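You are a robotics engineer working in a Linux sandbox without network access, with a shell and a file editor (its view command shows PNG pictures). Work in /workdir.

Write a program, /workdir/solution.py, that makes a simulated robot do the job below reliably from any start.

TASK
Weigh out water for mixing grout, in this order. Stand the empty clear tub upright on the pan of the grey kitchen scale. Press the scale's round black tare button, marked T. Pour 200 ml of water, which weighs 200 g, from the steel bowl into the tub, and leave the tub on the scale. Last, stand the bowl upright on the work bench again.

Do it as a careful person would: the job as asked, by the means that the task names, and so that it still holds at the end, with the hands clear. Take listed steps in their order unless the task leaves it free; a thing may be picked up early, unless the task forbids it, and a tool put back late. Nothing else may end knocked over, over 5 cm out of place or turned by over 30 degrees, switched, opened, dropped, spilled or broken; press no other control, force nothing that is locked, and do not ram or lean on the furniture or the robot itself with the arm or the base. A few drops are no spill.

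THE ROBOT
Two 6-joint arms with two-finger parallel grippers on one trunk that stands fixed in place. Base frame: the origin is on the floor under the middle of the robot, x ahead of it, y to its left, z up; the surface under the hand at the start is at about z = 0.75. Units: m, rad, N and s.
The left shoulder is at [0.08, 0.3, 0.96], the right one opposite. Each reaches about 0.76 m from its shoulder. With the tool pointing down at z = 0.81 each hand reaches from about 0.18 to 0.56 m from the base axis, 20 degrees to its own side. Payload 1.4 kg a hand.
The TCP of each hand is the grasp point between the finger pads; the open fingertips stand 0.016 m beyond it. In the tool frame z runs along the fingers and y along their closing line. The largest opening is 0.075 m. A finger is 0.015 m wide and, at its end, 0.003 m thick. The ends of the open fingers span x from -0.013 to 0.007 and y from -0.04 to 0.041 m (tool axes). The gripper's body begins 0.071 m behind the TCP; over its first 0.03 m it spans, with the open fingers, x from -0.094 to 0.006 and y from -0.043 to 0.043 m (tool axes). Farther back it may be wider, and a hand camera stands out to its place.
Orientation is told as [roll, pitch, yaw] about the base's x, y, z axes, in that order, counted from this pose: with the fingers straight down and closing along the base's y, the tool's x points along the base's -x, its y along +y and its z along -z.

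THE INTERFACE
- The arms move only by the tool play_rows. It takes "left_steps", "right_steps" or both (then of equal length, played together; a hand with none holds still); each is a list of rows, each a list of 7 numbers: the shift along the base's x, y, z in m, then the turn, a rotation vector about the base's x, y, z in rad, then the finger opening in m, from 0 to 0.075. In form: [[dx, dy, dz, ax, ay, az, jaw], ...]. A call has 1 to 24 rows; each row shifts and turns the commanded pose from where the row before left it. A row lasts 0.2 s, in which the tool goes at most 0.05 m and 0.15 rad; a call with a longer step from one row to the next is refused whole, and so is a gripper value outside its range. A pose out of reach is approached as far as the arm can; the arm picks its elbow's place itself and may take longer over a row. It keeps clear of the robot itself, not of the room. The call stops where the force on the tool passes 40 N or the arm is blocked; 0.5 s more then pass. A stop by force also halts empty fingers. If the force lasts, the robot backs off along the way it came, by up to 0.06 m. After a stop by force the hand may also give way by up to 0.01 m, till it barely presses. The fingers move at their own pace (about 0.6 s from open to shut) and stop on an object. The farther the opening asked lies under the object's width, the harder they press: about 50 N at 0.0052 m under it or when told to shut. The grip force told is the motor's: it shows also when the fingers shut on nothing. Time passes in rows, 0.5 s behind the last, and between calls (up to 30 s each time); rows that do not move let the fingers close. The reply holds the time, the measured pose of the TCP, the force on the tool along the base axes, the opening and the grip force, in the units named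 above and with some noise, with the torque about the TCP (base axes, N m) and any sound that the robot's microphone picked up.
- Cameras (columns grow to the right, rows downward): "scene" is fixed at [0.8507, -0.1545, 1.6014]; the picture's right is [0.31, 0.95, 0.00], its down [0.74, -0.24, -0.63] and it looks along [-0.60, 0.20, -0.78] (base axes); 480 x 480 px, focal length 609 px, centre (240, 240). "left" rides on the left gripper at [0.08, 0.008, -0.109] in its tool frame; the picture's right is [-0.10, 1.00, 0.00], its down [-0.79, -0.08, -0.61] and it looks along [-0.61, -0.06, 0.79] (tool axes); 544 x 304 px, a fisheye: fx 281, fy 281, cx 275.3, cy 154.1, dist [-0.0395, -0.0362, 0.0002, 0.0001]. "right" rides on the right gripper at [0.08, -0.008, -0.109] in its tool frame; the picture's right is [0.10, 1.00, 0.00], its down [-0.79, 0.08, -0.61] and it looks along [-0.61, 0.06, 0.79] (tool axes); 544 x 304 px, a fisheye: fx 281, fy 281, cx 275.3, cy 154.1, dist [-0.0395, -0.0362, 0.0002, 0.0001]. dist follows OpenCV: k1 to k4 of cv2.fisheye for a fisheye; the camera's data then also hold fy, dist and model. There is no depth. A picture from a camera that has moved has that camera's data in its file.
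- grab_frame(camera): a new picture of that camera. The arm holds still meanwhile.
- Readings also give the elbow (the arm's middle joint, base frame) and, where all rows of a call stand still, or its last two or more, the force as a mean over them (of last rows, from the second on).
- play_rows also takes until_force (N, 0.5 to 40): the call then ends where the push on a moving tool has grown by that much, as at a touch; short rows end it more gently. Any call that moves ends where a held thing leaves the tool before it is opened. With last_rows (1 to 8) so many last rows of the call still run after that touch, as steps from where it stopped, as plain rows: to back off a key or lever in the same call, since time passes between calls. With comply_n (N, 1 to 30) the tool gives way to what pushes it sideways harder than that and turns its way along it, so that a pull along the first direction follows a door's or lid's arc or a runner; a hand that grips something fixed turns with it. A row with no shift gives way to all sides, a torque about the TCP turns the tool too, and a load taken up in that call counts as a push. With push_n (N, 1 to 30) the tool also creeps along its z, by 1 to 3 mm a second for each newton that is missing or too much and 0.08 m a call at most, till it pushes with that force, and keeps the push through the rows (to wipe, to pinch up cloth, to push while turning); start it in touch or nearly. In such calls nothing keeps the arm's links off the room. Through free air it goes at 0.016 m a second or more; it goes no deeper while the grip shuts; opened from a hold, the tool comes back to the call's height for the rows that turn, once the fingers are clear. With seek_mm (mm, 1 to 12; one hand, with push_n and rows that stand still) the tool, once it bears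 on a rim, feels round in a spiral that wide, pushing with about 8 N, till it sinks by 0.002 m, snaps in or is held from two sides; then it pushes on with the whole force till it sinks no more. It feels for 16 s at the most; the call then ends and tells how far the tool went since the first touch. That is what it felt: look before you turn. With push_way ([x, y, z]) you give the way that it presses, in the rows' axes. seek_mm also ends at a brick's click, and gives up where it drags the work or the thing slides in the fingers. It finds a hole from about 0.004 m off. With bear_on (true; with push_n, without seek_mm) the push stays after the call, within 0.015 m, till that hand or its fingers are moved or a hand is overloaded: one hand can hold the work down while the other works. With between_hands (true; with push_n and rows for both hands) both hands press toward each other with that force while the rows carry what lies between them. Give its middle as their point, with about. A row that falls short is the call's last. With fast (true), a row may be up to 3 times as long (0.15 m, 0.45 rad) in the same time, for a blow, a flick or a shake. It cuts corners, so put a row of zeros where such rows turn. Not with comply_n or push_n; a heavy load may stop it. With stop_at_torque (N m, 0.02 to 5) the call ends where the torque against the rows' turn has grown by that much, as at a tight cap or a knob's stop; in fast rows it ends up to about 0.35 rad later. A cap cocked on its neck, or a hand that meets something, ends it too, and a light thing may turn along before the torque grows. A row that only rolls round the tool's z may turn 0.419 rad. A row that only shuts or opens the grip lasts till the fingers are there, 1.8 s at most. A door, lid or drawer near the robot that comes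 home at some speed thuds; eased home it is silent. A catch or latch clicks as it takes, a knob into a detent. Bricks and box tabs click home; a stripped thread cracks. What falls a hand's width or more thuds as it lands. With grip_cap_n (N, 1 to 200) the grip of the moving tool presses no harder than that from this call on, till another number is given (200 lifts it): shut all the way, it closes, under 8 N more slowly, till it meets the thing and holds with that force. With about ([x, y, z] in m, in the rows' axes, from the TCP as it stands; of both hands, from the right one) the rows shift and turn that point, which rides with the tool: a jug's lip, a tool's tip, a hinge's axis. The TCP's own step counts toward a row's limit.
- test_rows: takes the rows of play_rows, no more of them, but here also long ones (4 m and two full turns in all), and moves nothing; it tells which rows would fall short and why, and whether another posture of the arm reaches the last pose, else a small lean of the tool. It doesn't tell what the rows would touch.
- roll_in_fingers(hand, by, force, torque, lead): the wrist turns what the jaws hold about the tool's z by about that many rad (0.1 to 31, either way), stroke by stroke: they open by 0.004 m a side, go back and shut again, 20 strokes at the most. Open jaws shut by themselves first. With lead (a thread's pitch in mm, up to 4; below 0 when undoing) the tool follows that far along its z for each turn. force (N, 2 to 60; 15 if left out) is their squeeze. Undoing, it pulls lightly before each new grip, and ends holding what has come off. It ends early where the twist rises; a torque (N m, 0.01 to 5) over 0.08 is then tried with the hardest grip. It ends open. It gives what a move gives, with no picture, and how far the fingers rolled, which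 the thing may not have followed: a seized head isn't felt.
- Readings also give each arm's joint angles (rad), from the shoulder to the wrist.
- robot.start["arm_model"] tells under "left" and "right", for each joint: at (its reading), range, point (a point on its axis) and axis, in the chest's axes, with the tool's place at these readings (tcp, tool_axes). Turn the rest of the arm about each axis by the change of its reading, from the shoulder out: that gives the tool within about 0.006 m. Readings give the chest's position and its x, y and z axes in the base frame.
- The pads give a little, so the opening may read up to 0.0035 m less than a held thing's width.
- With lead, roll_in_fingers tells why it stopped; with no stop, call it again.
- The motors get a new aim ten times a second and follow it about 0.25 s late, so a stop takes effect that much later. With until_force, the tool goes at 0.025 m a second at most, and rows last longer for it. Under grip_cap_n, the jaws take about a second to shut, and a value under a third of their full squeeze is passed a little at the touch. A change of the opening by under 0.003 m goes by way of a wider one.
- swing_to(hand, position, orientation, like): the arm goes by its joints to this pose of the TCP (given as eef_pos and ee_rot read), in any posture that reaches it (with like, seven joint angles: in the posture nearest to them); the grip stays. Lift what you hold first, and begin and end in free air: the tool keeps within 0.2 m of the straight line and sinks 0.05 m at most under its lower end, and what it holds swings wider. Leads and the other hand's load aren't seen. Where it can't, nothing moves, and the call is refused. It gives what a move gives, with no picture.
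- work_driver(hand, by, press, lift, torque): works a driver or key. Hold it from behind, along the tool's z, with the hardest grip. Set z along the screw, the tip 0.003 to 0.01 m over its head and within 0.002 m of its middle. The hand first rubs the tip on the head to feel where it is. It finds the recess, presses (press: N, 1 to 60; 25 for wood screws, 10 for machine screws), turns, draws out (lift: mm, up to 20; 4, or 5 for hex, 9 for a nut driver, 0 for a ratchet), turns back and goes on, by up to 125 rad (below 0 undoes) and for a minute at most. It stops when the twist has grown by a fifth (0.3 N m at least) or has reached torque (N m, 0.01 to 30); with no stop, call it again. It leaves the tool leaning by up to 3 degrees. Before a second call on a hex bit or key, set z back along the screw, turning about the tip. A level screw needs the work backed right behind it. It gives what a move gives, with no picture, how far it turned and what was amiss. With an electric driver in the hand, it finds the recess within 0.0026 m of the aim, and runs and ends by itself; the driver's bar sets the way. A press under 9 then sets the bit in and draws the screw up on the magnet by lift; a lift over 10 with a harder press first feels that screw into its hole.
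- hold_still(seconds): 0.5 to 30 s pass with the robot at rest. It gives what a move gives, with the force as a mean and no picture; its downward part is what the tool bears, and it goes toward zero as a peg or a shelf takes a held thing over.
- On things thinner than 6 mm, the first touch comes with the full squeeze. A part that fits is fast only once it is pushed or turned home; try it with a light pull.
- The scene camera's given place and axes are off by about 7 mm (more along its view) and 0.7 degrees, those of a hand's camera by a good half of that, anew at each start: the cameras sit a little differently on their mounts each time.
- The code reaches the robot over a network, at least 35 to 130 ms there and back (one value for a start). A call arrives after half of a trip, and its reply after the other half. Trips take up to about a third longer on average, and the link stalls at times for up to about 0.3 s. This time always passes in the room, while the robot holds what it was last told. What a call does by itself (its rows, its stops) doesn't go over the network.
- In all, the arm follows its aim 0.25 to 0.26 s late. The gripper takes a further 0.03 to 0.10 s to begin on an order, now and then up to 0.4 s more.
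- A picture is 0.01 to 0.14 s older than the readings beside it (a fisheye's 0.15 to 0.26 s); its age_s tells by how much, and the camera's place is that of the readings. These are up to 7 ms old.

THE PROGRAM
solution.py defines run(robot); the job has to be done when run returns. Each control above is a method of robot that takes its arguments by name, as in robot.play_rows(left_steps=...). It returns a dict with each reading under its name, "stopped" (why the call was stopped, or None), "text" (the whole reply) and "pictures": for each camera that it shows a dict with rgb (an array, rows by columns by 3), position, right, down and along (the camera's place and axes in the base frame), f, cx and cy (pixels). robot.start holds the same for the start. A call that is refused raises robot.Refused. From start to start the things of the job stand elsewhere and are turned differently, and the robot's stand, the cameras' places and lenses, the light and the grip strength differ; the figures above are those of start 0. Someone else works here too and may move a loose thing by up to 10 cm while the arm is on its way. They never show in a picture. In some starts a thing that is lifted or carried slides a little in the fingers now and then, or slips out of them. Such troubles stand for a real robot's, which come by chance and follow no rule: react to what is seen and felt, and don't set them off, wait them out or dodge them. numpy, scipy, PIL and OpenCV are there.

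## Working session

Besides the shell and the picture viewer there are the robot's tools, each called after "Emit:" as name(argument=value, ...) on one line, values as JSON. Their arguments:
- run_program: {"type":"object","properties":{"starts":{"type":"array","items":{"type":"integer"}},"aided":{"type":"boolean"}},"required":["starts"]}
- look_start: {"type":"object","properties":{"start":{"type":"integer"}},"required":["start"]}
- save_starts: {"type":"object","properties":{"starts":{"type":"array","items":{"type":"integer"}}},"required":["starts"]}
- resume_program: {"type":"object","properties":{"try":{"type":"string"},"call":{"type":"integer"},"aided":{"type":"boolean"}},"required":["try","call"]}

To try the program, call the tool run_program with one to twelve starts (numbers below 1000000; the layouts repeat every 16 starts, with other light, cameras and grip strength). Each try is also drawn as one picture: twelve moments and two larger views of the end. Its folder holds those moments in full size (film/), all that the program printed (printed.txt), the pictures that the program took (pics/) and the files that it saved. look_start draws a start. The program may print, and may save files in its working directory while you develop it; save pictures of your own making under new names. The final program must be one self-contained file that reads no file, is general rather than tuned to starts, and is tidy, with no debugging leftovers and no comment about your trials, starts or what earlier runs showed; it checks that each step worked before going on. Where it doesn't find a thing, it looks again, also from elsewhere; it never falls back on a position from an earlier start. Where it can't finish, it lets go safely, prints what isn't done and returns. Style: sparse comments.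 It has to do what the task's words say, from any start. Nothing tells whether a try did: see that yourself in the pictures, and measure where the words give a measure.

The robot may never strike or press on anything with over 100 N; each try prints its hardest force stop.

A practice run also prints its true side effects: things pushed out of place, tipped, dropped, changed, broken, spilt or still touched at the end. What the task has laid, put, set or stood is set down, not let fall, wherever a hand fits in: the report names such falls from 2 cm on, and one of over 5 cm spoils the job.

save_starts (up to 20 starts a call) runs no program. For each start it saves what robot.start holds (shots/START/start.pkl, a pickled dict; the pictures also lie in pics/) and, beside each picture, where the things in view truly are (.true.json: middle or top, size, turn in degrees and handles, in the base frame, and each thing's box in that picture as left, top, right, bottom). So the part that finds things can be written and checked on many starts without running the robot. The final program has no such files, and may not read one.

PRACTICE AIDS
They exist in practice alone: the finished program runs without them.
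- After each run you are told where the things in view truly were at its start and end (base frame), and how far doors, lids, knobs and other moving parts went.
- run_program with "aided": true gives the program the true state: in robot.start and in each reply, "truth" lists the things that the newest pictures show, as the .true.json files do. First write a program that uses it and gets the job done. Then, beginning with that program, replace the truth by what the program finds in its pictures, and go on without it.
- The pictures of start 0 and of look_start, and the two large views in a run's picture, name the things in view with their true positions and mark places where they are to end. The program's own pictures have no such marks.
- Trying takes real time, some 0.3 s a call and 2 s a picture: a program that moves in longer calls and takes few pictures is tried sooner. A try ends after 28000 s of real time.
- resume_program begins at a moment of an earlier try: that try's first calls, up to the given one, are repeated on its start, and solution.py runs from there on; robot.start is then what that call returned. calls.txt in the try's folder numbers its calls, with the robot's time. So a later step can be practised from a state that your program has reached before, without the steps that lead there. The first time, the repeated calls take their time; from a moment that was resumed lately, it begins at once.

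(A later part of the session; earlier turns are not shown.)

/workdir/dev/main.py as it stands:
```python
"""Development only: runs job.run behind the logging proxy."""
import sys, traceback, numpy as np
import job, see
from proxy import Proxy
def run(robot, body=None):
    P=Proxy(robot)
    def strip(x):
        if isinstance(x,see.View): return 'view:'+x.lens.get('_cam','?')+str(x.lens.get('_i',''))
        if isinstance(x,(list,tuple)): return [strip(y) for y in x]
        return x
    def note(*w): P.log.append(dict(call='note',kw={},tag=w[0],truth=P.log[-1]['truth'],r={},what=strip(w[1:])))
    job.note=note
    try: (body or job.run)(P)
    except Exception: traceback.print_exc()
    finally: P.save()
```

```bash
cd /workdir; ls; ls dev; wc -l dev/*.py; cat solution.py; cat dev/job.py
```

```text
dev
pics
runs
shots
solution.py
start0
summ.py
summ2.py
__pycache__
aided.py
arm.py
crops10.pkl
data.py
digits.py
exp.py
exp3.py
job.py
job_onehand.py
kin.py
lib.py
main.py
proxy.py
pv.py
rep.py
rig.py
rig_onehand.py
s1.py
s2.py
s3.py
see.py
slip.py
slip2.py
t1.py
t10.py
t11.py
t12.py
t13.py
t2.py
t20.py
t21.py
t22.py
t23.py
t24.py
t25.py
t26.py
t27.py
t28.py
t29.py
t3.py
t30.py
t31.py
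t32.py
t33.py
t34.py
t35.py
t36.py
t37.py
t4.py
t5.py
t6.py
t7.py
t8.py
t9.py
tr.py
v1.py
v10.py
v2.py
v3.py
v4.py
v5.py
v6.py
v7.py
v8.py
v9.py
    82 dev/aided.py
    59 dev/arm.py
    29 dev/data.py
    54 dev/digits.py
    69 dev/exp.py
    65 dev/exp3.py
   482 dev/job.py
   430 dev/job_onehand.py
    32 dev/kin.py
    98 dev/lib.py
    15 dev/main.py
    23 dev/proxy.py
     9 dev/pv.py
    35 dev/rep.py
   147 dev/rig.py
   101 dev/rig_onehand.py
    24 dev/s1.py
    40 dev/s2.py
     9 dev/s3.py
   264 dev/see.py
    11 dev/slip.py
    10 dev/slip2.py
    20 dev/t1.py
    11 dev/t10.py
    24 dev/t11.py
    14 dev/t12.py
    14 dev/t13.py
    12 dev/t2.py
    18 dev/t20.py
    16 dev/t21.py
    29 dev/t22.py
    30 dev/t23.py
    25 dev/t24.py
    25 dev/t25.py
    15 dev/t26.py
    32 dev/t27.py
    16 dev/t28.py
    15 dev/t29.py
    13 dev/t3.py
    18 dev/t30.py
    15 dev/t31.py
    21 dev/t32.py
    15 dev/t33.py
    13 dev/t34.py
    13 dev/t35.py
    15 dev/t36.py
    11 dev/t37.py
    13 dev/t4.py
     9 dev/t5.py
    12 dev/t6.py
    57 dev/t7.py
    11 dev/t8.py
    19 dev/t9.py
    21 dev/tr.py
     5 dev/v1.py
    10 dev/v10.py
    18 dev/v2.py
    12 dev/v3.py
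    21 dev/v4.py
    15 dev/v5.py
    13 dev/v6.py
     8 dev/v7.py
    10 dev/v8.py
    18 dev/v9.py
  2810 total
import sys; sys.path.insert(0,'/workdir/dev')
import main, exp
def run(robot): main.run(robot, exp.water)
import numpy as np
from rig import *
from see import *
from digits import *

TARGET = 200
SURE_SCALE, SURE_THING, SURE_RIM = 70, 55, 45
ANY_TURN = np.arange(0, np.pi, np.pi / 20)
TUB_SLIP = (0.02, 0.008, 0.012, 0.08, 0.2, 0.07)

# Tool poses, told from the scale or its button.
RIGHT_WATCH = shift(-0.13, -0.21, 0.28) @ spin(z=0.3) @ spin(y=-0.35) @ DOWN
LEFT_WATCH = shift(-0.09, 0.21, 0.22) @ DOWN
READING_POSES = (shift(-0.1, 0.17, 0.13) @ DOWN, shift(-0.09, 0.18, 0.22) @ DOWN,
                 shift(-0.03, 0.22, 0.13) @ DOWN, shift(-0.15, 0.12, 0.17) @ spin(y=-0.2) @ DOWN)
PRESS = spin(y=-0.48) @ spin(z=2.1) @ DOWN @ shift(z=-0.016)


def by_rim(bearing, lean, ahead, above):
    """A tool's pose at the bowl's rim, told from the bowl, whose x points at the lip."""
    rim = spin(z=bearing + np.pi / 2) @ shift(ahead, -0.086, BOWL_HEIGHT + above)
    return rim @ spin(x=0.2) @ spin(y=-lean) @ DOWN


HOLDS = {"left": by_rim(-2.72, 0.92, 0.012, -0.037), "right": by_rim(-1.05, 0.58, 0.0, -0.035)}
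LOOKS = {"left": by_rim(-2.72, 0.62, -0.05, 0.06), "right": by_rim(-1.05, 0.25, -0.025, 0.05)}


class Stuck(Exception):
    """The job can't go on."""


class Upset(Exception):
    """Something has moved or slipped; the job can go on after a fresh look."""


def up(z):
    return shift(z=z)


def standing(pose, z):
    return shift(pose[0, 3], pose[1, 3], z) @ spin(z=heading(pose))


def note(*words):
    pass


class Job:
    def __init__(self, robot):
        self.rig = Rig(robot)
        self.scale = None
        self.scene_error = None
        self.tub = shift(0.4, 0.25, BENCH)
        self.bowl = shift(0.4, -0.3, BENCH)
        self.tared = False
        self.water = 0

    # Looking

    def view(self, camera):
        if camera != "scene":
            return View(self.rig.picture(camera), self.rig.pose(camera))
        view = View(self.rig.picture(camera))
        if self.scene_error is not None:
            view.square(self.scene_error, self.scale)
        return view

    def sight_scale(self, view, sure=SURE_SCALE):
        if self.scale is None:
            guesses = grid((0.48, 0.0), 0.2, 0.25, np.arange(-0.6, 0.61, 0.1))
        else:
            guesses = grid(self.scale[:2, 3], 0.12, 0.12, heading(self.scale) + np.arange(-0.5, 0.51, 0.1))
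        score, pose = view.search(SCALE, guesses, on_bench)[0]
        note("scale", view, score, pose)
        return (score, pose) if score > sure else (0.0, None)

    def look(self, *cameras):
        """New views. The scale is found afresh, and each camera that shows it is squared with its place."""
        views = [self.view(camera) for camera in cameras]
        sights = [(view, *self.sight_scale(view)) for view in views]
        sights = [(view, score - 60, pose) for view, score, pose in sights if pose is not None]
        if sights:
            turn = spin(z=np.average([heading(pose) for _, _, pose in sights],
                                     weights=[trust * (1 if view.on_hand else 20) for view, trust, _ in sights]))
            spot = np.average([view.level_with(pose, turn)[:2, 3] for view, _, pose in sights], axis=0,
                              weights=[trust * (10 if view.squared else 1) for view, trust, _ in sights])
            fresh = shift(*spot, BENCH) @ turn
            slack = 0.008 if any(view.squared for view, _, _ in sights) else 0.025
            if self.scale is None or max(apart(fresh, self.scale), 0.15 * abs(heading(fresh) - heading(self.scale))) > slack:
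                self.scale = fresh
        for view, trust, pose in sights:
            if not view.squared:
                error = self.scale @ np.linalg.inv(pose)
                view.square(error, self.scale)
                if not view.on_hand and trust > 35:
                    self.scene_error = error
        return views

    def floor(self, poses):
        """Height of what things at these poses stand on: the bench or the scale."""
        spots = place(np.linalg.inv(self.scale), poses[..., :3, 3])
        return BENCH + SCALE_TOP * ((np.abs(spots[..., 0]) < 0.11) & (np.abs(spots[..., 1]) < 0.085))

    def find(self, shape, views, around, reach=0.13, sure=SURE_THING):
        """Where the views best agree that the thing stands; None if they are not sure of any place."""
        noise, guesses = 0.6 * sure, grid(around[:2, 3], reach, reach, ANY_TURN if shape is TUB else [0.0])
        fits = [[(max(score - noise, 0), view.level_with(pose, spin(z=heading(pose))), view.squared)
                 for score, pose in view.search(shape, guesses, self.floor, 4)] for view in views]
        groups = [[near[0] for others in fits if (near := [f for f in others if apart(f[1], pose) < 0.03])]
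                  for own in fits for _, pose, _ in own]
        group = max(groups, key=lambda group: sum(trust for trust, _, _ in group))
        note("find", views, [[round(f[0] + noise) for f in own] for own in fits], [(g[0] + noise, *g[1:]) for g in group])
        if noise + sum(trust for trust, _, _ in group) < sure:
            return None
        best = max(group, key=lambda found: found[0])[1].copy()
        best[:2, 3] = np.average([pose[:2, 3] for _, pose, _ in group], axis=0,
                                 weights=[trust ** 2 * (1 if squared else 0.2) for trust, _, squared in group])
        return standing(best, self.floor(best))

    def survey(self, shape, around):
        """Looks for a thing from one place after another."""
        for left, right in (((0.3, 0.43), (0.32, -0.25)), ((0.3, 0.12), (0.27, -0.45)),
                            ((0.4, 0.3), (0.36, -0.1)), ((0.24, 0.33), (0.26, -0.33))):
            self.rise()
            self.rig.move(left=[shift(*left, 0.98) @ DOWN],
                          right=[shift(*right, 1.03) @ spin(z=0.3) @ spin(y=-0.35) @ DOWN], rest=1)
            views = self.look("scene", "left", "right")
            if self.scale is not None and (pose := self.find(shape, views, around, 0.22)) is not None:
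                return pose
        raise Stuck("the %s can't be found" % ("scale" if self.scale is None else "tub" if shape is TUB else "bowl"))

    def rise(self):
        """Takes both empty hands straight up, clear of everything; their next move shuts the fingers."""
        rig = self.rig
        rig.sag = {hand: np.zeros(6) for hand in HANDS}
        low = {hand: [up(0.95 - aim[2, 3]) @ aim] for hand, aim in rig.aim.items() if aim[2, 3] < 0.94}
        if low:
            rig.move(**low, speed=0.02)
        rig.jaw = dict.fromkeys(HANDS, 0.0)
        if rig.aim["left"][1, 3] < -0.12:
            rig.move(left=[shift(0.29, 0.0, 0.98) @ spin(z=-0.9) @ spin(y=-0.4) @ DOWN])

    def watch(self):
        """Both hands stand back, and all three cameras look at the scale."""
        self.rise()
        self.rig.move(left=[self.scale @ LEFT_WATCH], right=[self.scale @ RIGHT_WATCH], rest=1)
        return self.look("scene", "left", "right")

    def grams(self, views):
        readings = [read_display(view, self.scale) for view in views]
        note("grams", views, readings)
        likeness, grams = max(readings)
        return grams if likeness > LEGIBLE else self.face_display()[1]

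    def face_display(self):
        """Takes the left camera to where it reads the display well: the scale's pose as seen, and the grams."""
        for legible in (LEGIBLE + 0.05, LEGIBLE):
            for pose in READING_POSES:
                self.rig.move(left=[self.scale @ pose], rest=1)
                view = self.view("left")
                _, seen = self.sight_scale(view)
                if seen is not None:
                    likeness, grams = read_display(view, seen)
                    note("display", view, likeness, grams)
                    if likeness > legible:
                        return seen, grams
        raise Stuck("the display can't be read")

    # The tub

    def tub_on_pan(self, views):
        tub = self.find(TUB, views, self.tub)
        self.tub = tub if tub is not None else self.survey(TUB, self.tub)
        return apart(self.tub, self.scale @ PAN) < 0.018

    def stand_tub(self):
        if self.scale is None:
            self.tub = self.survey(TUB, self.tub)
        elif self.tub_on_pan(self.watch()):
            return
        self.tared = False
        self.carry_tub()
        views = self.watch()
        if not self.tub_on_pan(views):
            raise Upset("the tub doesn't stand on the pan")

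    def tub_grip(self):
        """A hold on the wall that faces left, and the tub's pose on the pan with that wall to the left."""
        astray = np.abs((heading(self.tub) + np.arange(4) * np.pi / 2 - 1.4 + np.pi) % (2 * np.pi) - np.pi)
        for side in np.argsort(astray)[:2]:
            for pitch in (-0.4, -0.15):
                turn = spin(z=(side - 1) * np.pi / 2)
                wall = turn @ shift(0, TUB_HALF[side % 2] - 0.012, TUB_HEIGHT - 0.035)
                hold = wall @ spin(x=-0.15) @ spin(y=pitch) @ DOWN
                if self.rig.reaches(left=[up(0.11) @ self.tub @ hold, self.tub @ hold]):
                    return hold, PAN @ turn.T
        raise Stuck("the tub is out of reach")

    def reach_tub(self):
        """Puts the open fingers astride a wall, after a last look from just above it."""
        rig = self.rig
        for _ in range(4):
            hold, _ = self.tub_grip()
            rig.jaw["left"] = 0.075
            rig.move(left=[up(0.11) @ self.tub @ hold, up(0.08) @ self.tub @ hold],
                     right=[self.scale @ RIGHT_WATCH], rest=1)
            before, tub = self.tub, self.find(TUB, self.look("scene", "right"), self.tub)
            self.tub = tub if tub is not None else self.survey(TUB, self.tub)
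            turned = (heading(self.tub) - heading(before) + np.pi / 4) % (np.pi / 2) - np.pi / 4
            if tub is not None and apart(tub, before) < 0.015 and abs(turned) < 0.15:
                hold, on_pan = self.tub_grip()
                rig.move(left=[up(0.07) @ self.tub @ hold, self.tub @ hold], speed=0.012, rest=1)
                return hold, on_pan
            rig.move(left=[up(0.02) @ rig.aim["left"]])
        raise Upset("the tub doesn't stay where it was seen")

    def regard(self, hold):
        """The hold on the tub (the tool's pose told from it), measured anew if the cameras can."""
        if self.rig.gap("left") < 0.004:
            raise Upset("the tub slipped out of the fingers")
        views = [view for view in self.look("scene", "right") if view.squared]
        if views:
            tool = self.rig.pose("left")
            score, pose = fit_held(TUB, views, tool @ np.linalg.inv(hold), tool, TUB_SLIP)
            note("held", views, score, pose, tool @ np.linalg.inv(hold))
            if score > SURE_THING:
                return np.linalg.inv(pose) @ tool
        return hold

    def carry_tub(self):
        rig = self.rig
        hold, on_pan = self.reach_tub()
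        rig.grip(0.0, "left")
        try:
            lifted = standing(self.tub, BENCH + 0.065)
            rig.move(left=[lifted @ hold], speed=0.012, rest=1)
            rig.trim("left", lifted @ hold, speed=0.012, rest=1)
            hold = self.regard(hold)
            rig.move(left=[lifted @ hold, up(0.045) @ self.scale @ on_pan @ hold], speed=0.018, rest=1)
            self.tub = self.scale @ on_pan
            hold = self.regard(hold)
            self.tub = self.scale @ on_pan
            rig.move(left=[up(0.035) @ self.tub @ hold], speed=0.012, rest=1)
            rig.trim("left", up(0.035) @ self.tub @ hold, speed=0.012)
            rig.sag["left"][2] = 0.0
            # The arm stretches a little as the pan takes the weight.
            rig.move(left=[shift(-0.01, 0.009, -0.008) @ self.tub @ hold], speed=0.005, rest=1)
        finally:
            rig.grip(0.06, "left")

    # The tare button

    def tare(self):
        rig = self.rig
        button = self.scale @ BUTTON
        way_in = [button @ shift(-0.02, -0.04, 0.19) @ spin(y=-0.3) @ spin(z=1.2) @ DOWN,
                  button @ shift(-0.02, 0.03, 0.13) @ PRESS, button @ shift(-0.01, 0.04, 0.06) @ PRESS]
        rig.move(right=way_in, rest=1)
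        for aside in ((0, 0), (-0.006, 0), (0, -0.006), (0, 0.006)):
            view = self.view("right")
            _, seen = self.sight_scale(view, 55)
            if seen is None or apart(seen, self.scale) > 0.04:
                break
            button[:3, 3] = (view.level_with(seen, self.scale) @ BUTTON)[:3, 3]
            clicked = self.press(button @ shift(*aside))
            rig.move(right=[up(0.02) @ button @ PRESS, way_in[-1]], speed=0.015, rest=1)
            if clicked:
                break
        rig.sag["right"] = np.zeros(6)
        rig.move(right=way_in[1::-1])
        views = self.watch()
        self.tared = abs(self.grams(views)) <= 1
        if not self.tared:
            raise Upset("the scale isn't tared")
        return views

    def press(self, button):
        rig = self.rig
        above = up(0.018) @ button @ PRESS
        rig.move(right=[up(0.012) @ above, above], speed=0.012, rest=1)
        rig.sag["right"][:3] += (above - rig.pose("right"))[:3, 3]
        rig.move(right=[up(-0.006) @ above], speed=0.006)
        for depth in (0.002, 0.005, 0.008, 0.012, 0.016):
            rig.move(right=[up(-depth) @ button @ PRESS], speed=0.005)
            if "click" in rig.state["text"]:
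                return True
        return False

    # The bowl

    def bowl_turn(self, hands):
        """The bowl's pose, turned so that these hands reach their holds."""
        for turn in (-0.55, -0.75, -0.35, -0.15, 0.1):
            bowl = shift(*self.bowl[:2, 3], BENCH) @ spin(z=turn)
            if self.rig.reaches(**{hand: [up(z) @ bowl @ HOLDS[hand] for z in (0.08, -0.01)] for hand in hands}):
                return bowl
        raise Stuck("the bowl is out of reach")

    def sight_bowl(self, hand):
        """Where that hand has to be told the bowl stands, by its own camera; None if it isn't seen there."""
        view = self.view(hand)
        score, seen = view.search(BOWL, grid(self.bowl[:2, 3], 0.04, 0.04, [0.0]), on_bench)[0]
        spot = view.level_with(seen, spin(z=heading(seen)))
        note("find", [view], [[round(score)]], [(score, spot, False)])
        if score > (SURE_THING if hand == "right" else SURE_RIM) and apart(spot, self.bowl) < 0.028:
            return shift(*spot[:3, 3]) @ spin(z=heading(self.bowl))

    def take_bowl(self, *hands):
        """Grips the rim with these hands, one after the other, after a last look from just above it."""
        rig = self.rig
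        self.bowl = self.bowl_turn(hands)
        rig.jaw.update(dict.fromkeys(hands, 0.06))
        rig.move(**{hand: [up(z) @ self.bowl @ LOOKS[hand] for z in (0.05, 0.0)] for hand in hands}, rest=1)
        spots = {hand: self.sight_bowl(hand) for hand in hands}
        if spots["right"] is None:
            raise Upset("the bowl isn't where it was seen")
        holds = {hand: (self.bowl if spot is None else spot) @ HOLDS[hand] for hand, spot in spots.items()}
        rig.move(**{hand: [up(0.07) @ hold] for hand, hold in holds.items()}, speed=0.02)
        rig.move(**{hand: [hold] for hand, hold in holds.items()}, speed=0.01, rest=1)
        for hand in hands:
            rig.grip(0.0, hand)
        load = Load(rig, self.bowl, hands)
        if not load.firm():
            rig.grip(0.05, *hands)
            raise Upset("the bowl can't be gripped")
        return load

    def carry(self, load, pose, speed):
        if not (load.bring(pose, speed) and load.firm()):
            raise Upset("the bowl has slid in the fingers")

    def set_down(self, load, spot, *way):
        for pose in (*way, up(0.02) @ spot):
            if not load.bring(pose):
                load.bring(pose)
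        load.sag = np.zeros(6)
        if not load.move(spot, speed=0.005, rate=0.02, rest=1):
            load.sag = np.zeros(6)
            load.move(spot, speed=0.005, rate=0.02, rest=1)
        self.rig.grip(0.05, *load.told)
        self.bowl = spot

    def locate_bowl(self, views):
        bowl = self.find(BOWL, views, self.bowl, 0.22)
        self.bowl = bowl if bowl is not None else self.survey(BOWL, self.bowl)

    def draw_bowl_near(self, views):
        """Moves the bowl, just over the bench, to where both hands reach it."""
        spot = shift(max(0.378, self.scale[0, 3] - 0.105), self.scale[1, 3] - 0.235, BENCH)
        self.locate_bowl(views)
        for _ in range(3):
            if apart(self.bowl, spot) < 0.025:
                return
            load = self.take_bowl("right")
            end = self.bowl
            try:
                self.carry(load, up(0.02) @ end, 0.006)
                end = spot @ spin(z=heading(end))
            finally:
                self.set_down(load, end)
            self.locate_bowl(self.watch())
        raise Upset("the bowl can't be drawn near")

    def pouring(self, tilt):
        """The bowl's pose with its lip over the tub; the lip comes down as the bowl tilts."""
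        turn = np.interp(self.tub[0, 3], (0.44, 0.54), (-0.38, -0.22))
        height = TUB_HEIGHT + max(0.043, 0.122 - 0.115 * tilt)
        lip = shift(*self.tub[:3, 3]) @ spin(z=turn) @ shift(-0.025, 0.004, height)
        return lip @ spin(y=tilt) @ shift(-BOWL_RADIUS, 0, -BOWL_HEIGHT)

    def add_water(self, views):
        """Two hands carry the full bowl, so that one still has it if the other's grip gives."""
        self.draw_bowl_near(views)
        load, home = self.take_bowl("right", "left"), self.bowl
        high = shift(-0.04, 0.02, 0.175) @ home
        try:
            self.carry(load, up(0.04) @ home, 0.006)
            self.carry(load, high, 0.012)
            tub = self.find(TUB, [self.view("scene")], self.tub, 0.11, sure=75)
            if tub is not None and apart(tub, self.tub) > 0.035:
                raise Upset("the tub has been moved")
            self.carry(load, up(0.01) @ self.pouring(0.0), 0.014)
            self.pour(load)
        finally:
            here = load.pose()
            way = [standing(here, high[2, 3]), high] if here[1, 3] > high[1, 3] + 0.03 else []
            self.set_down(load, home, *way)

    def pour(self, load):
        """Tilts the bowl by the display. The last grams follow a pause, as only a reading at rest is true."""
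        rig = self.rig
        tilt, seen = 0.0, None

        def tip(to, pace=0.035):
            nonlocal tilt
            way = np.linspace(tilt, to, max(int(np.ceil(abs(to - tilt) / pace)), 1) + 1)[1:]
            load.move(*map(self.pouring, way), speed=0.02, rate=0.1)
            tilt = to

        def read():
            nonlocal seen
            if not load.firm():
                raise Upset("the bowl has slid in the fingers")
            view = self.view("right")
            if seen is None:
                score, seen = view.search(SCALE, grid(self.scale[:2, 3], 0.04, 0.04, [heading(self.scale)]), on_bench, 2)[0]
            else:
                score, seen = view.follow(SCALE, seen)
            likeness, grams = read_display(view, seen)
            note("weigh", view, likeness, grams, tilt, score, seen)
            if likeness > LEGIBLE:
                return grams
            seen = None

        def weigh(nudge=0.0):
            for _ in range(4):
                if (grams := read()) is not None:
                    return grams
                if nudge:
                    tip(tilt + nudge)
            raise Upset("the display can't be read")

        def trickle(goal, first_step, fastest):
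            past = [(rig.state["t"] - 1.0, self.water)] * 2
            while tilt < 1.2:
                grams, now = weigh(), rig.state["t"]
                flow = max(grams - past[-2][1], 0) / (now - past[-2][0])
                past.append((now, grams))
                if grams + 0.9 * flow >= goal:
                    return
                wanted = np.clip((goal - grams) / 3, 2.5 if goal == TARGET else 7.0, fastest)
                more = np.clip(0.0008 * wanted + 0.001 * (wanted - flow), -0.03, 0.018)
                tip(tilt + (first_step if grams < self.water + 2 else more))
            raise Stuck("the bowl holds too little water")

        try:
            tip(0.54)
            self.carry(load, self.pouring(tilt), 0.008)
            # The display comes into the camera's view as the bowl tilts.
            if weigh(nudge=0.025) < self.water - 3:
                raise Upset("the scale's reading has fallen")
            for _ in range(6):
                if self.water < TARGET - 40:
                    trickle(TARGET - 4, 0.03, 16.0)
                else:
                    trickle(TARGET, 0.008, 6.0)
                last = tilt
                tip(last - 0.12, 0.06)
                rig.wait(2.0)
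                self.water = weigh(nudge=0.015)
                if self.water >= TARGET - 2:
                    break
                tip(last - 0.015)
        finally:
            load.sag[2] += 0.01
            tip(0.4, 0.06)
            tip(0.0, 0.05)

    def work(self):
        self.stand_tub()
        views = self.watch() if self.tared else self.tare()
        self.water = self.grams(views)
        if self.water < TARGET - 4:
            self.add_water(views)
            views = self.watch()
        print("The scale shows %d g." % self.grams(views))


def run(robot):
    job = Job(robot)
    for _ in range(6):
        try:
            return job.work()
        except Upset as why:
            trouble = why
            note("upset", str(why))
        except Stuck as why:
            trouble = why
            break
    job.rise()
    print("Not done:", trouble)
```

```bash
cd /workdir; cat dev/rig.py; cat dev/main.py; cat dev/exp.py | head -80
```

```text
import cv2
import numpy as np
from scipy.spatial.transform import Rotation

HANDS = ("left", "right")
DOWN = np.diag([-1.0, 1.0, -1.0, 1.0])


def shift(x=0.0, y=0.0, z=0.0):
    pose = np.eye(4)
    pose[:3, 3] = x, y, z
    return pose


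def spin(x=0.0, y=0.0, z=0.0):
    pose = np.eye(4)
    pose[:3, :3] = Rotation.from_rotvec([x, y, z]).as_matrix()
    return pose


def place(pose, points):
    return np.asarray(points, float) @ pose[:3, :3].T + pose[:3, 3]


def step(a, b):
    """Shift and rotation vector, in base axes, that lead from pose a to pose b."""
    turn = Rotation.from_matrix(b[:3, :3] @ a[:3, :3].T).as_rotvec()
    return np.r_[b[:3, 3] - a[:3, 3], turn]


def stepped(pose, by):
    moved = spin(*by[3:]) @ pose
    moved[:3, 3] = pose[:3, 3] + by[:3]
    return moved


def divide(here, poses, speed, rate):
    """The way through the poses in even steps, none longer than speed or turning more than rate."""
    way = []
    for pose in poses:
        by = step(here, pose)
        count = max(1, int(np.ceil(max(np.linalg.norm(by[:3]) / speed, np.linalg.norm(by[3:]) / rate))))
        way += [stepped(here, by * (k + 1) / count) for k in range(count)]
        here = pose
    return way


class Rig:
    """Moves the arms to absolute poses and keeps track of what they were told."""

    def __init__(self, robot):
        self.robot = robot
        self.state = robot.start
        self.aim = {hand: self.pose(hand) for hand in HANDS}
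        self.jaw = {hand: 0.075 for hand in HANDS}
        self.sag = {hand: np.zeros(6) for hand in HANDS}

    def pose(self, hand):
        pose = shift(*self.state[hand + "_eef_pos"])
        pose[:3, :3] = Rotation.from_euler("xyz", self.state[hand + "_ee_rot"]).as_matrix()
        return pose @ DOWN

    def gap(self, hand):
        return self.state[hand + "_finger_gap"]

    def picture(self, camera):
        return self.robot.grab_frame(camera=camera)["pictures"][camera]

    def wait(self, seconds):
        self.state = self.robot.hold_still(seconds=seconds)

    def grip(self, opening, *hands):
        self.jaw.update(dict.fromkeys(hands, opening))
        self.state = self.robot.play_rows(**{hand + "_steps": [[0.0] * 6 + [opening]] for hand in hands})

    def rows(self, hand, poses, speed, rate):
        way = [self.aim[hand], *divide(self.aim[hand], [stepped(pose, self.sag[hand]) for pose in poses], speed, rate)]
        return [[*map(float, step(a, b)), self.jaw[hand]] for a, b in zip(way, way[1:])], way[-1]

    def reaches(self, **ways):
        steps = {hand + "_steps": self.rows(hand, poses, 9.0, 9.0)[0] for hand, poses in ways.items()}
        return "would fall short" not in self.robot.test_rows(**steps)["text"]

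    def move(self, left=(), right=(), speed=0.03, rate=0.1, rest=0, **options):
        """Goes through the poses; False if a touch or the arm's reach cut it short."""
        plan = {}
        for hand, poses in zip(HANDS, (left, right)):
            if len(poses):
                plan[hand], self.aim[hand] = self.rows(hand, poses, speed, rate)
        count = max(map(len, plan.values())) + rest
        for hand, rows in plan.items():
            rows += [[0.0] * 6 + [self.jaw[hand]]] * (count - len(rows))
        for first in range(0, count, 24):
            steps = {hand + "_steps": rows[first:first + 24] for hand, rows in plan.items()}
            self.state = self.robot.play_rows(**steps, **options)
            short = [hand for hand in plan if self.state["stopped"] or hand + " hand out of reach" in self.state["text"]]
            if short:
                for hand, rows in plan.items():
                    for row in rows[:first + 23:-1]:
                        self.aim[hand] = stepped(self.aim[hand], -np.array(row[:6]))
                self.aim.update({hand: self.pose(hand) for hand in short})
                return False
        return True

    def trim(self, hand, pose, **pace):
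        """Makes up for how far the soft joints leave the tool from the pose."""
        self.sag[hand] = self.sag[hand] + step(self.pose(hand), pose)
        return self.move(**{hand: [pose]}, **pace)


class Load:
    """A thing held in one hand or both, which move as one with it."""

    def __init__(self, rig, pose, hands):
        self.rig, self.aim, self.sag = rig, pose, np.zeros(6)
        self.told = {hand: np.linalg.inv(pose) @ rig.aim[hand] for hand in hands}
        self.felt = {hand: np.linalg.inv(rig.pose(hand)) @ pose for hand in hands}

    def firm(self):
        """Fingers that have only the very lip shut further than those on the wall."""
        return len(self.felt) == len(self.told) and min(map(self.rig.gap, self.told)) > 0.0095

    def pose(self):
        steps = [step(self.aim, self.rig.pose(hand) @ felt) for hand, felt in self.felt.items()]
        return stepped(self.aim, np.mean(steps or [np.zeros(6)], axis=0))

    def move(self, *poses, speed=0.012, rate=0.03, rest=0):
        """False if it was cut short. A hand that has lost the thing goes along above it from then on."""
        if not self.felt:
            return False
        way = divide(self.aim, [stepped(pose, self.sag) for pose in poses], speed, rate)
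        arrived = self.rig.move(**{hand: [pose @ told for pose in way] for hand, told in self.told.items()}, rest=rest)
        lost = [hand for hand in self.felt if self.rig.gap(hand) < 0.004]
        for hand in lost:
            del self.felt[hand]
            self.rig.jaw[hand] = 0.03
            self.told[hand] = shift(z=0.04) @ self.told[hand]
            self.sag[2] += 0.03
        self.aim = way[-1] if arrived else stepped(self.pose(), self.sag)
        return arrived and not lost

    def bring(self, pose, speed=0.012):
        """Moves the thing there and makes up for how far it is left behind."""
        if not self.move(pose, speed=speed, rest=1):
            return False
        self.sag += step(self.pose(), pose)
        return self.move(pose, speed=0.008, rate=0.02)
"""Development only: runs job.run behind the logging proxy."""
import sys, traceback, numpy as np
import job, see
from proxy import Proxy
def run(robot, body=None):
    P=Proxy(robot)
    def strip(x):
        if isinstance(x,see.View): return 'view:'+x.lens.get('_cam','?')+str(x.lens.get('_i',''))
        if isinstance(x,(list,tuple)): return [strip(y) for y in x]
        return x
    def note(*w): P.log.append(dict(call='note',kw={},tag=w[0],truth=P.log[-1]['truth'],r={},what=strip(w[1:])))
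    job.note=note
    try: (body or job.run)(P)
    except Exception: traceback.print_exc()
    finally: P.save()
from job import *
import data
def true_bowl(robot):
    return robot.truth['water bowl']
def tell(robot, rig, tag):
    b=robot.truth['water bowl']; p=rig.pose('right')
    print(tag, rig.state['t'], 'tcp-centre', np.round((p[:3,3]-b['centre'])*1000).astype(int), 'z', b['centre'][2], 'tilt', b['tilt'], 'yaw', b['yaw'], 'rot', rig.state['right_ee_rot'], 'gap', rig.gap('right'), 'g', rig.state['right_gripper_force'], 'Fz', rig.state['right_contact_force'][2], rig.state['stopped'] or '')
def lift(robot):
    rig=Rig(robot); rig.jaw={'left':0.0,'right':0.0}
    tell(robot,rig,'start')
    for k in range(14):
        rig.move(right=[up(0.01)@rig.aim['right']],speed=0.011); tell(robot,rig,'up')
        if rig.gap('right')<0.004: break
    for k in range(10):
        if rig.gap('right')<0.004: break
        rig.wait(1.0); tell(robot,rig,'wait')
def tell2(robot, rig, tag):
    b=robot.truth['water bowl']
    print(tag, rig.state['t'], b['centre'], 'tilt', b['tilt'], *[(h[0], np.round((rig.pose(h)[:3,3]-b['centre'])*1000).astype(int).tolist(), rig.gap(h), rig.state[h+'_gripper_force'], rig.state[h+'_contact_force']) for h in HANDS], rig.state['stopped'] or '')
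def two(robot):
    rig=Rig(robot); rig.jaw={'left':0.05,'right':0.0}
    b=robot.truth['water bowl']['centre']; B=shift(b[0],b[1],0.75)
    def near(az,pitch): return B@spin(z=az+np.pi/2)@shift(0,-0.087,0.065)@spin(x=0.25)@spin(y=pitch)@DOWN
    for az,pitch in ((175,-0.65),(165,-0.65),(150,-0.65),(185,-0.65),(165,-0.9)):
        G=near(np.radians(az),pitch)
        way=[shift(0.3,0.0,1.0)@spin(z=-0.9)@spin(y=-0.3)@DOWN, up(0.1)@G]
        rows,_=rig.rows('left',way+[G,up(0.16)@G],9,9); txt=robot.test_rows(left_steps=rows)['text']; print(az,pitch,txt[:200])
        if 'would fall short' not in txt: break
    else: return
    rig.move(left=way,rest=1); tell2(robot,rig,'above')
    rig.move(left=[G],speed=0.01,rest=1); tell2(robot,rig,'at')
    for c in ('scene','left','right'): rig.picture(c)
    rig.grip('left',0.0); tell2(robot,rig,'shut')
    for k in range(18):
        rig.move(**{h:[up(0.01)@rig.aim[h]] for h in HANDS},speed=0.011); tell2(robot,rig,'up')
        if max(map(rig.gap,HANDS))<0.004: return
    for c in ('scene','left','right'): rig.picture(c)
    for k in range(3):
        rig.wait(1.5); tell2(robot,rig,'wait')
    rig.move(**{h:[shift(0.05,0.05,0)@rig.aim[h]] for h in HANDS},speed=0.011); tell2(robot,rig,'carried')
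    rig.move(**{h:[shift(-0.05,-0.05,0)@rig.aim[h]] for h in HANDS},speed=0.011); tell2(robot,rig,'carried')
    rig.move(**{h:[up(-0.18)@rig.aim[h]] for h in HANDS},speed=0.011); tell2(robot,rig,'down')
def water(robot):
    job=Job(robot); job.rig.jaw={'left':0.0,'right':0.0}
    views=job.look('scene','left','right'); job.tub=job.find(TUB,views,job.scale@PAN); job.tared=True
    try: job.add_water(views)
    except (Upset,Stuck) as why: print(why)
    print(job.grams(job.watch()))
def rh(bearing,lean,back,above,roll=0.2):
    return spin(z=bearing+np.pi/2)@shift(0.04*(lean-0.54)-back,-0.086,BOWL_HEIGHT+above)@spin(x=roll)@spin(y=-lean)@DOWN
def looks(robot):
    job=Job(robot); rig=job.rig; rig.jaw={'left':0.06,'right':0.06}
    b=robot.truth['water bowl']['centre']; B=shift(b[0],b[1],0.75)@spin(z=-0.55); job.bowl=B
    P={'left':(-2.72,0.92),'right':(-1.05,0.54)}
    def go(back,above,**k): rig.move(**{h:[B@rh(*P[h],back,above)] for h in HANDS},rest=1,**k)
    for h in ('right','left'): rig.move(**{h:[B@rh(*P[h],0.03,0.12),B@rh(*P[h],0.06,0.05)]},rest=1)
    for c in ('scene','left','right'): rig.picture(c)
    spots={h:job.sight_bowl(h) for h in HANDS}
    go(0.09,0.06)
    for c in HANDS: rig.picture(c)
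    go(0.0,0.03,speed=0.015)
    for c in HANDS: rig.picture(c)
    spots={h:(s if s is not None else B) for h,s in spots.items()}
    rig.move(**{h:[spots[h]@rh(*P[h],0,0.02),spots[h]@rh(*P[h],0,{'left':-0.036,'right':-0.031}[h])] for h in HANDS},speed=0.01,rest=1)
    for c in ('scene','left','right'): rig.picture(c)
    rig.grip(0.0,'right'); rig.grip(0.0,'left')
    for c in HANDS: rig.picture(c)
    load=Load(rig,B,HANDS); load.move(up(0.05)@B,speed=0.008,rest=1)
    for c in ('scene','left','right'): rig.picture(c)
```

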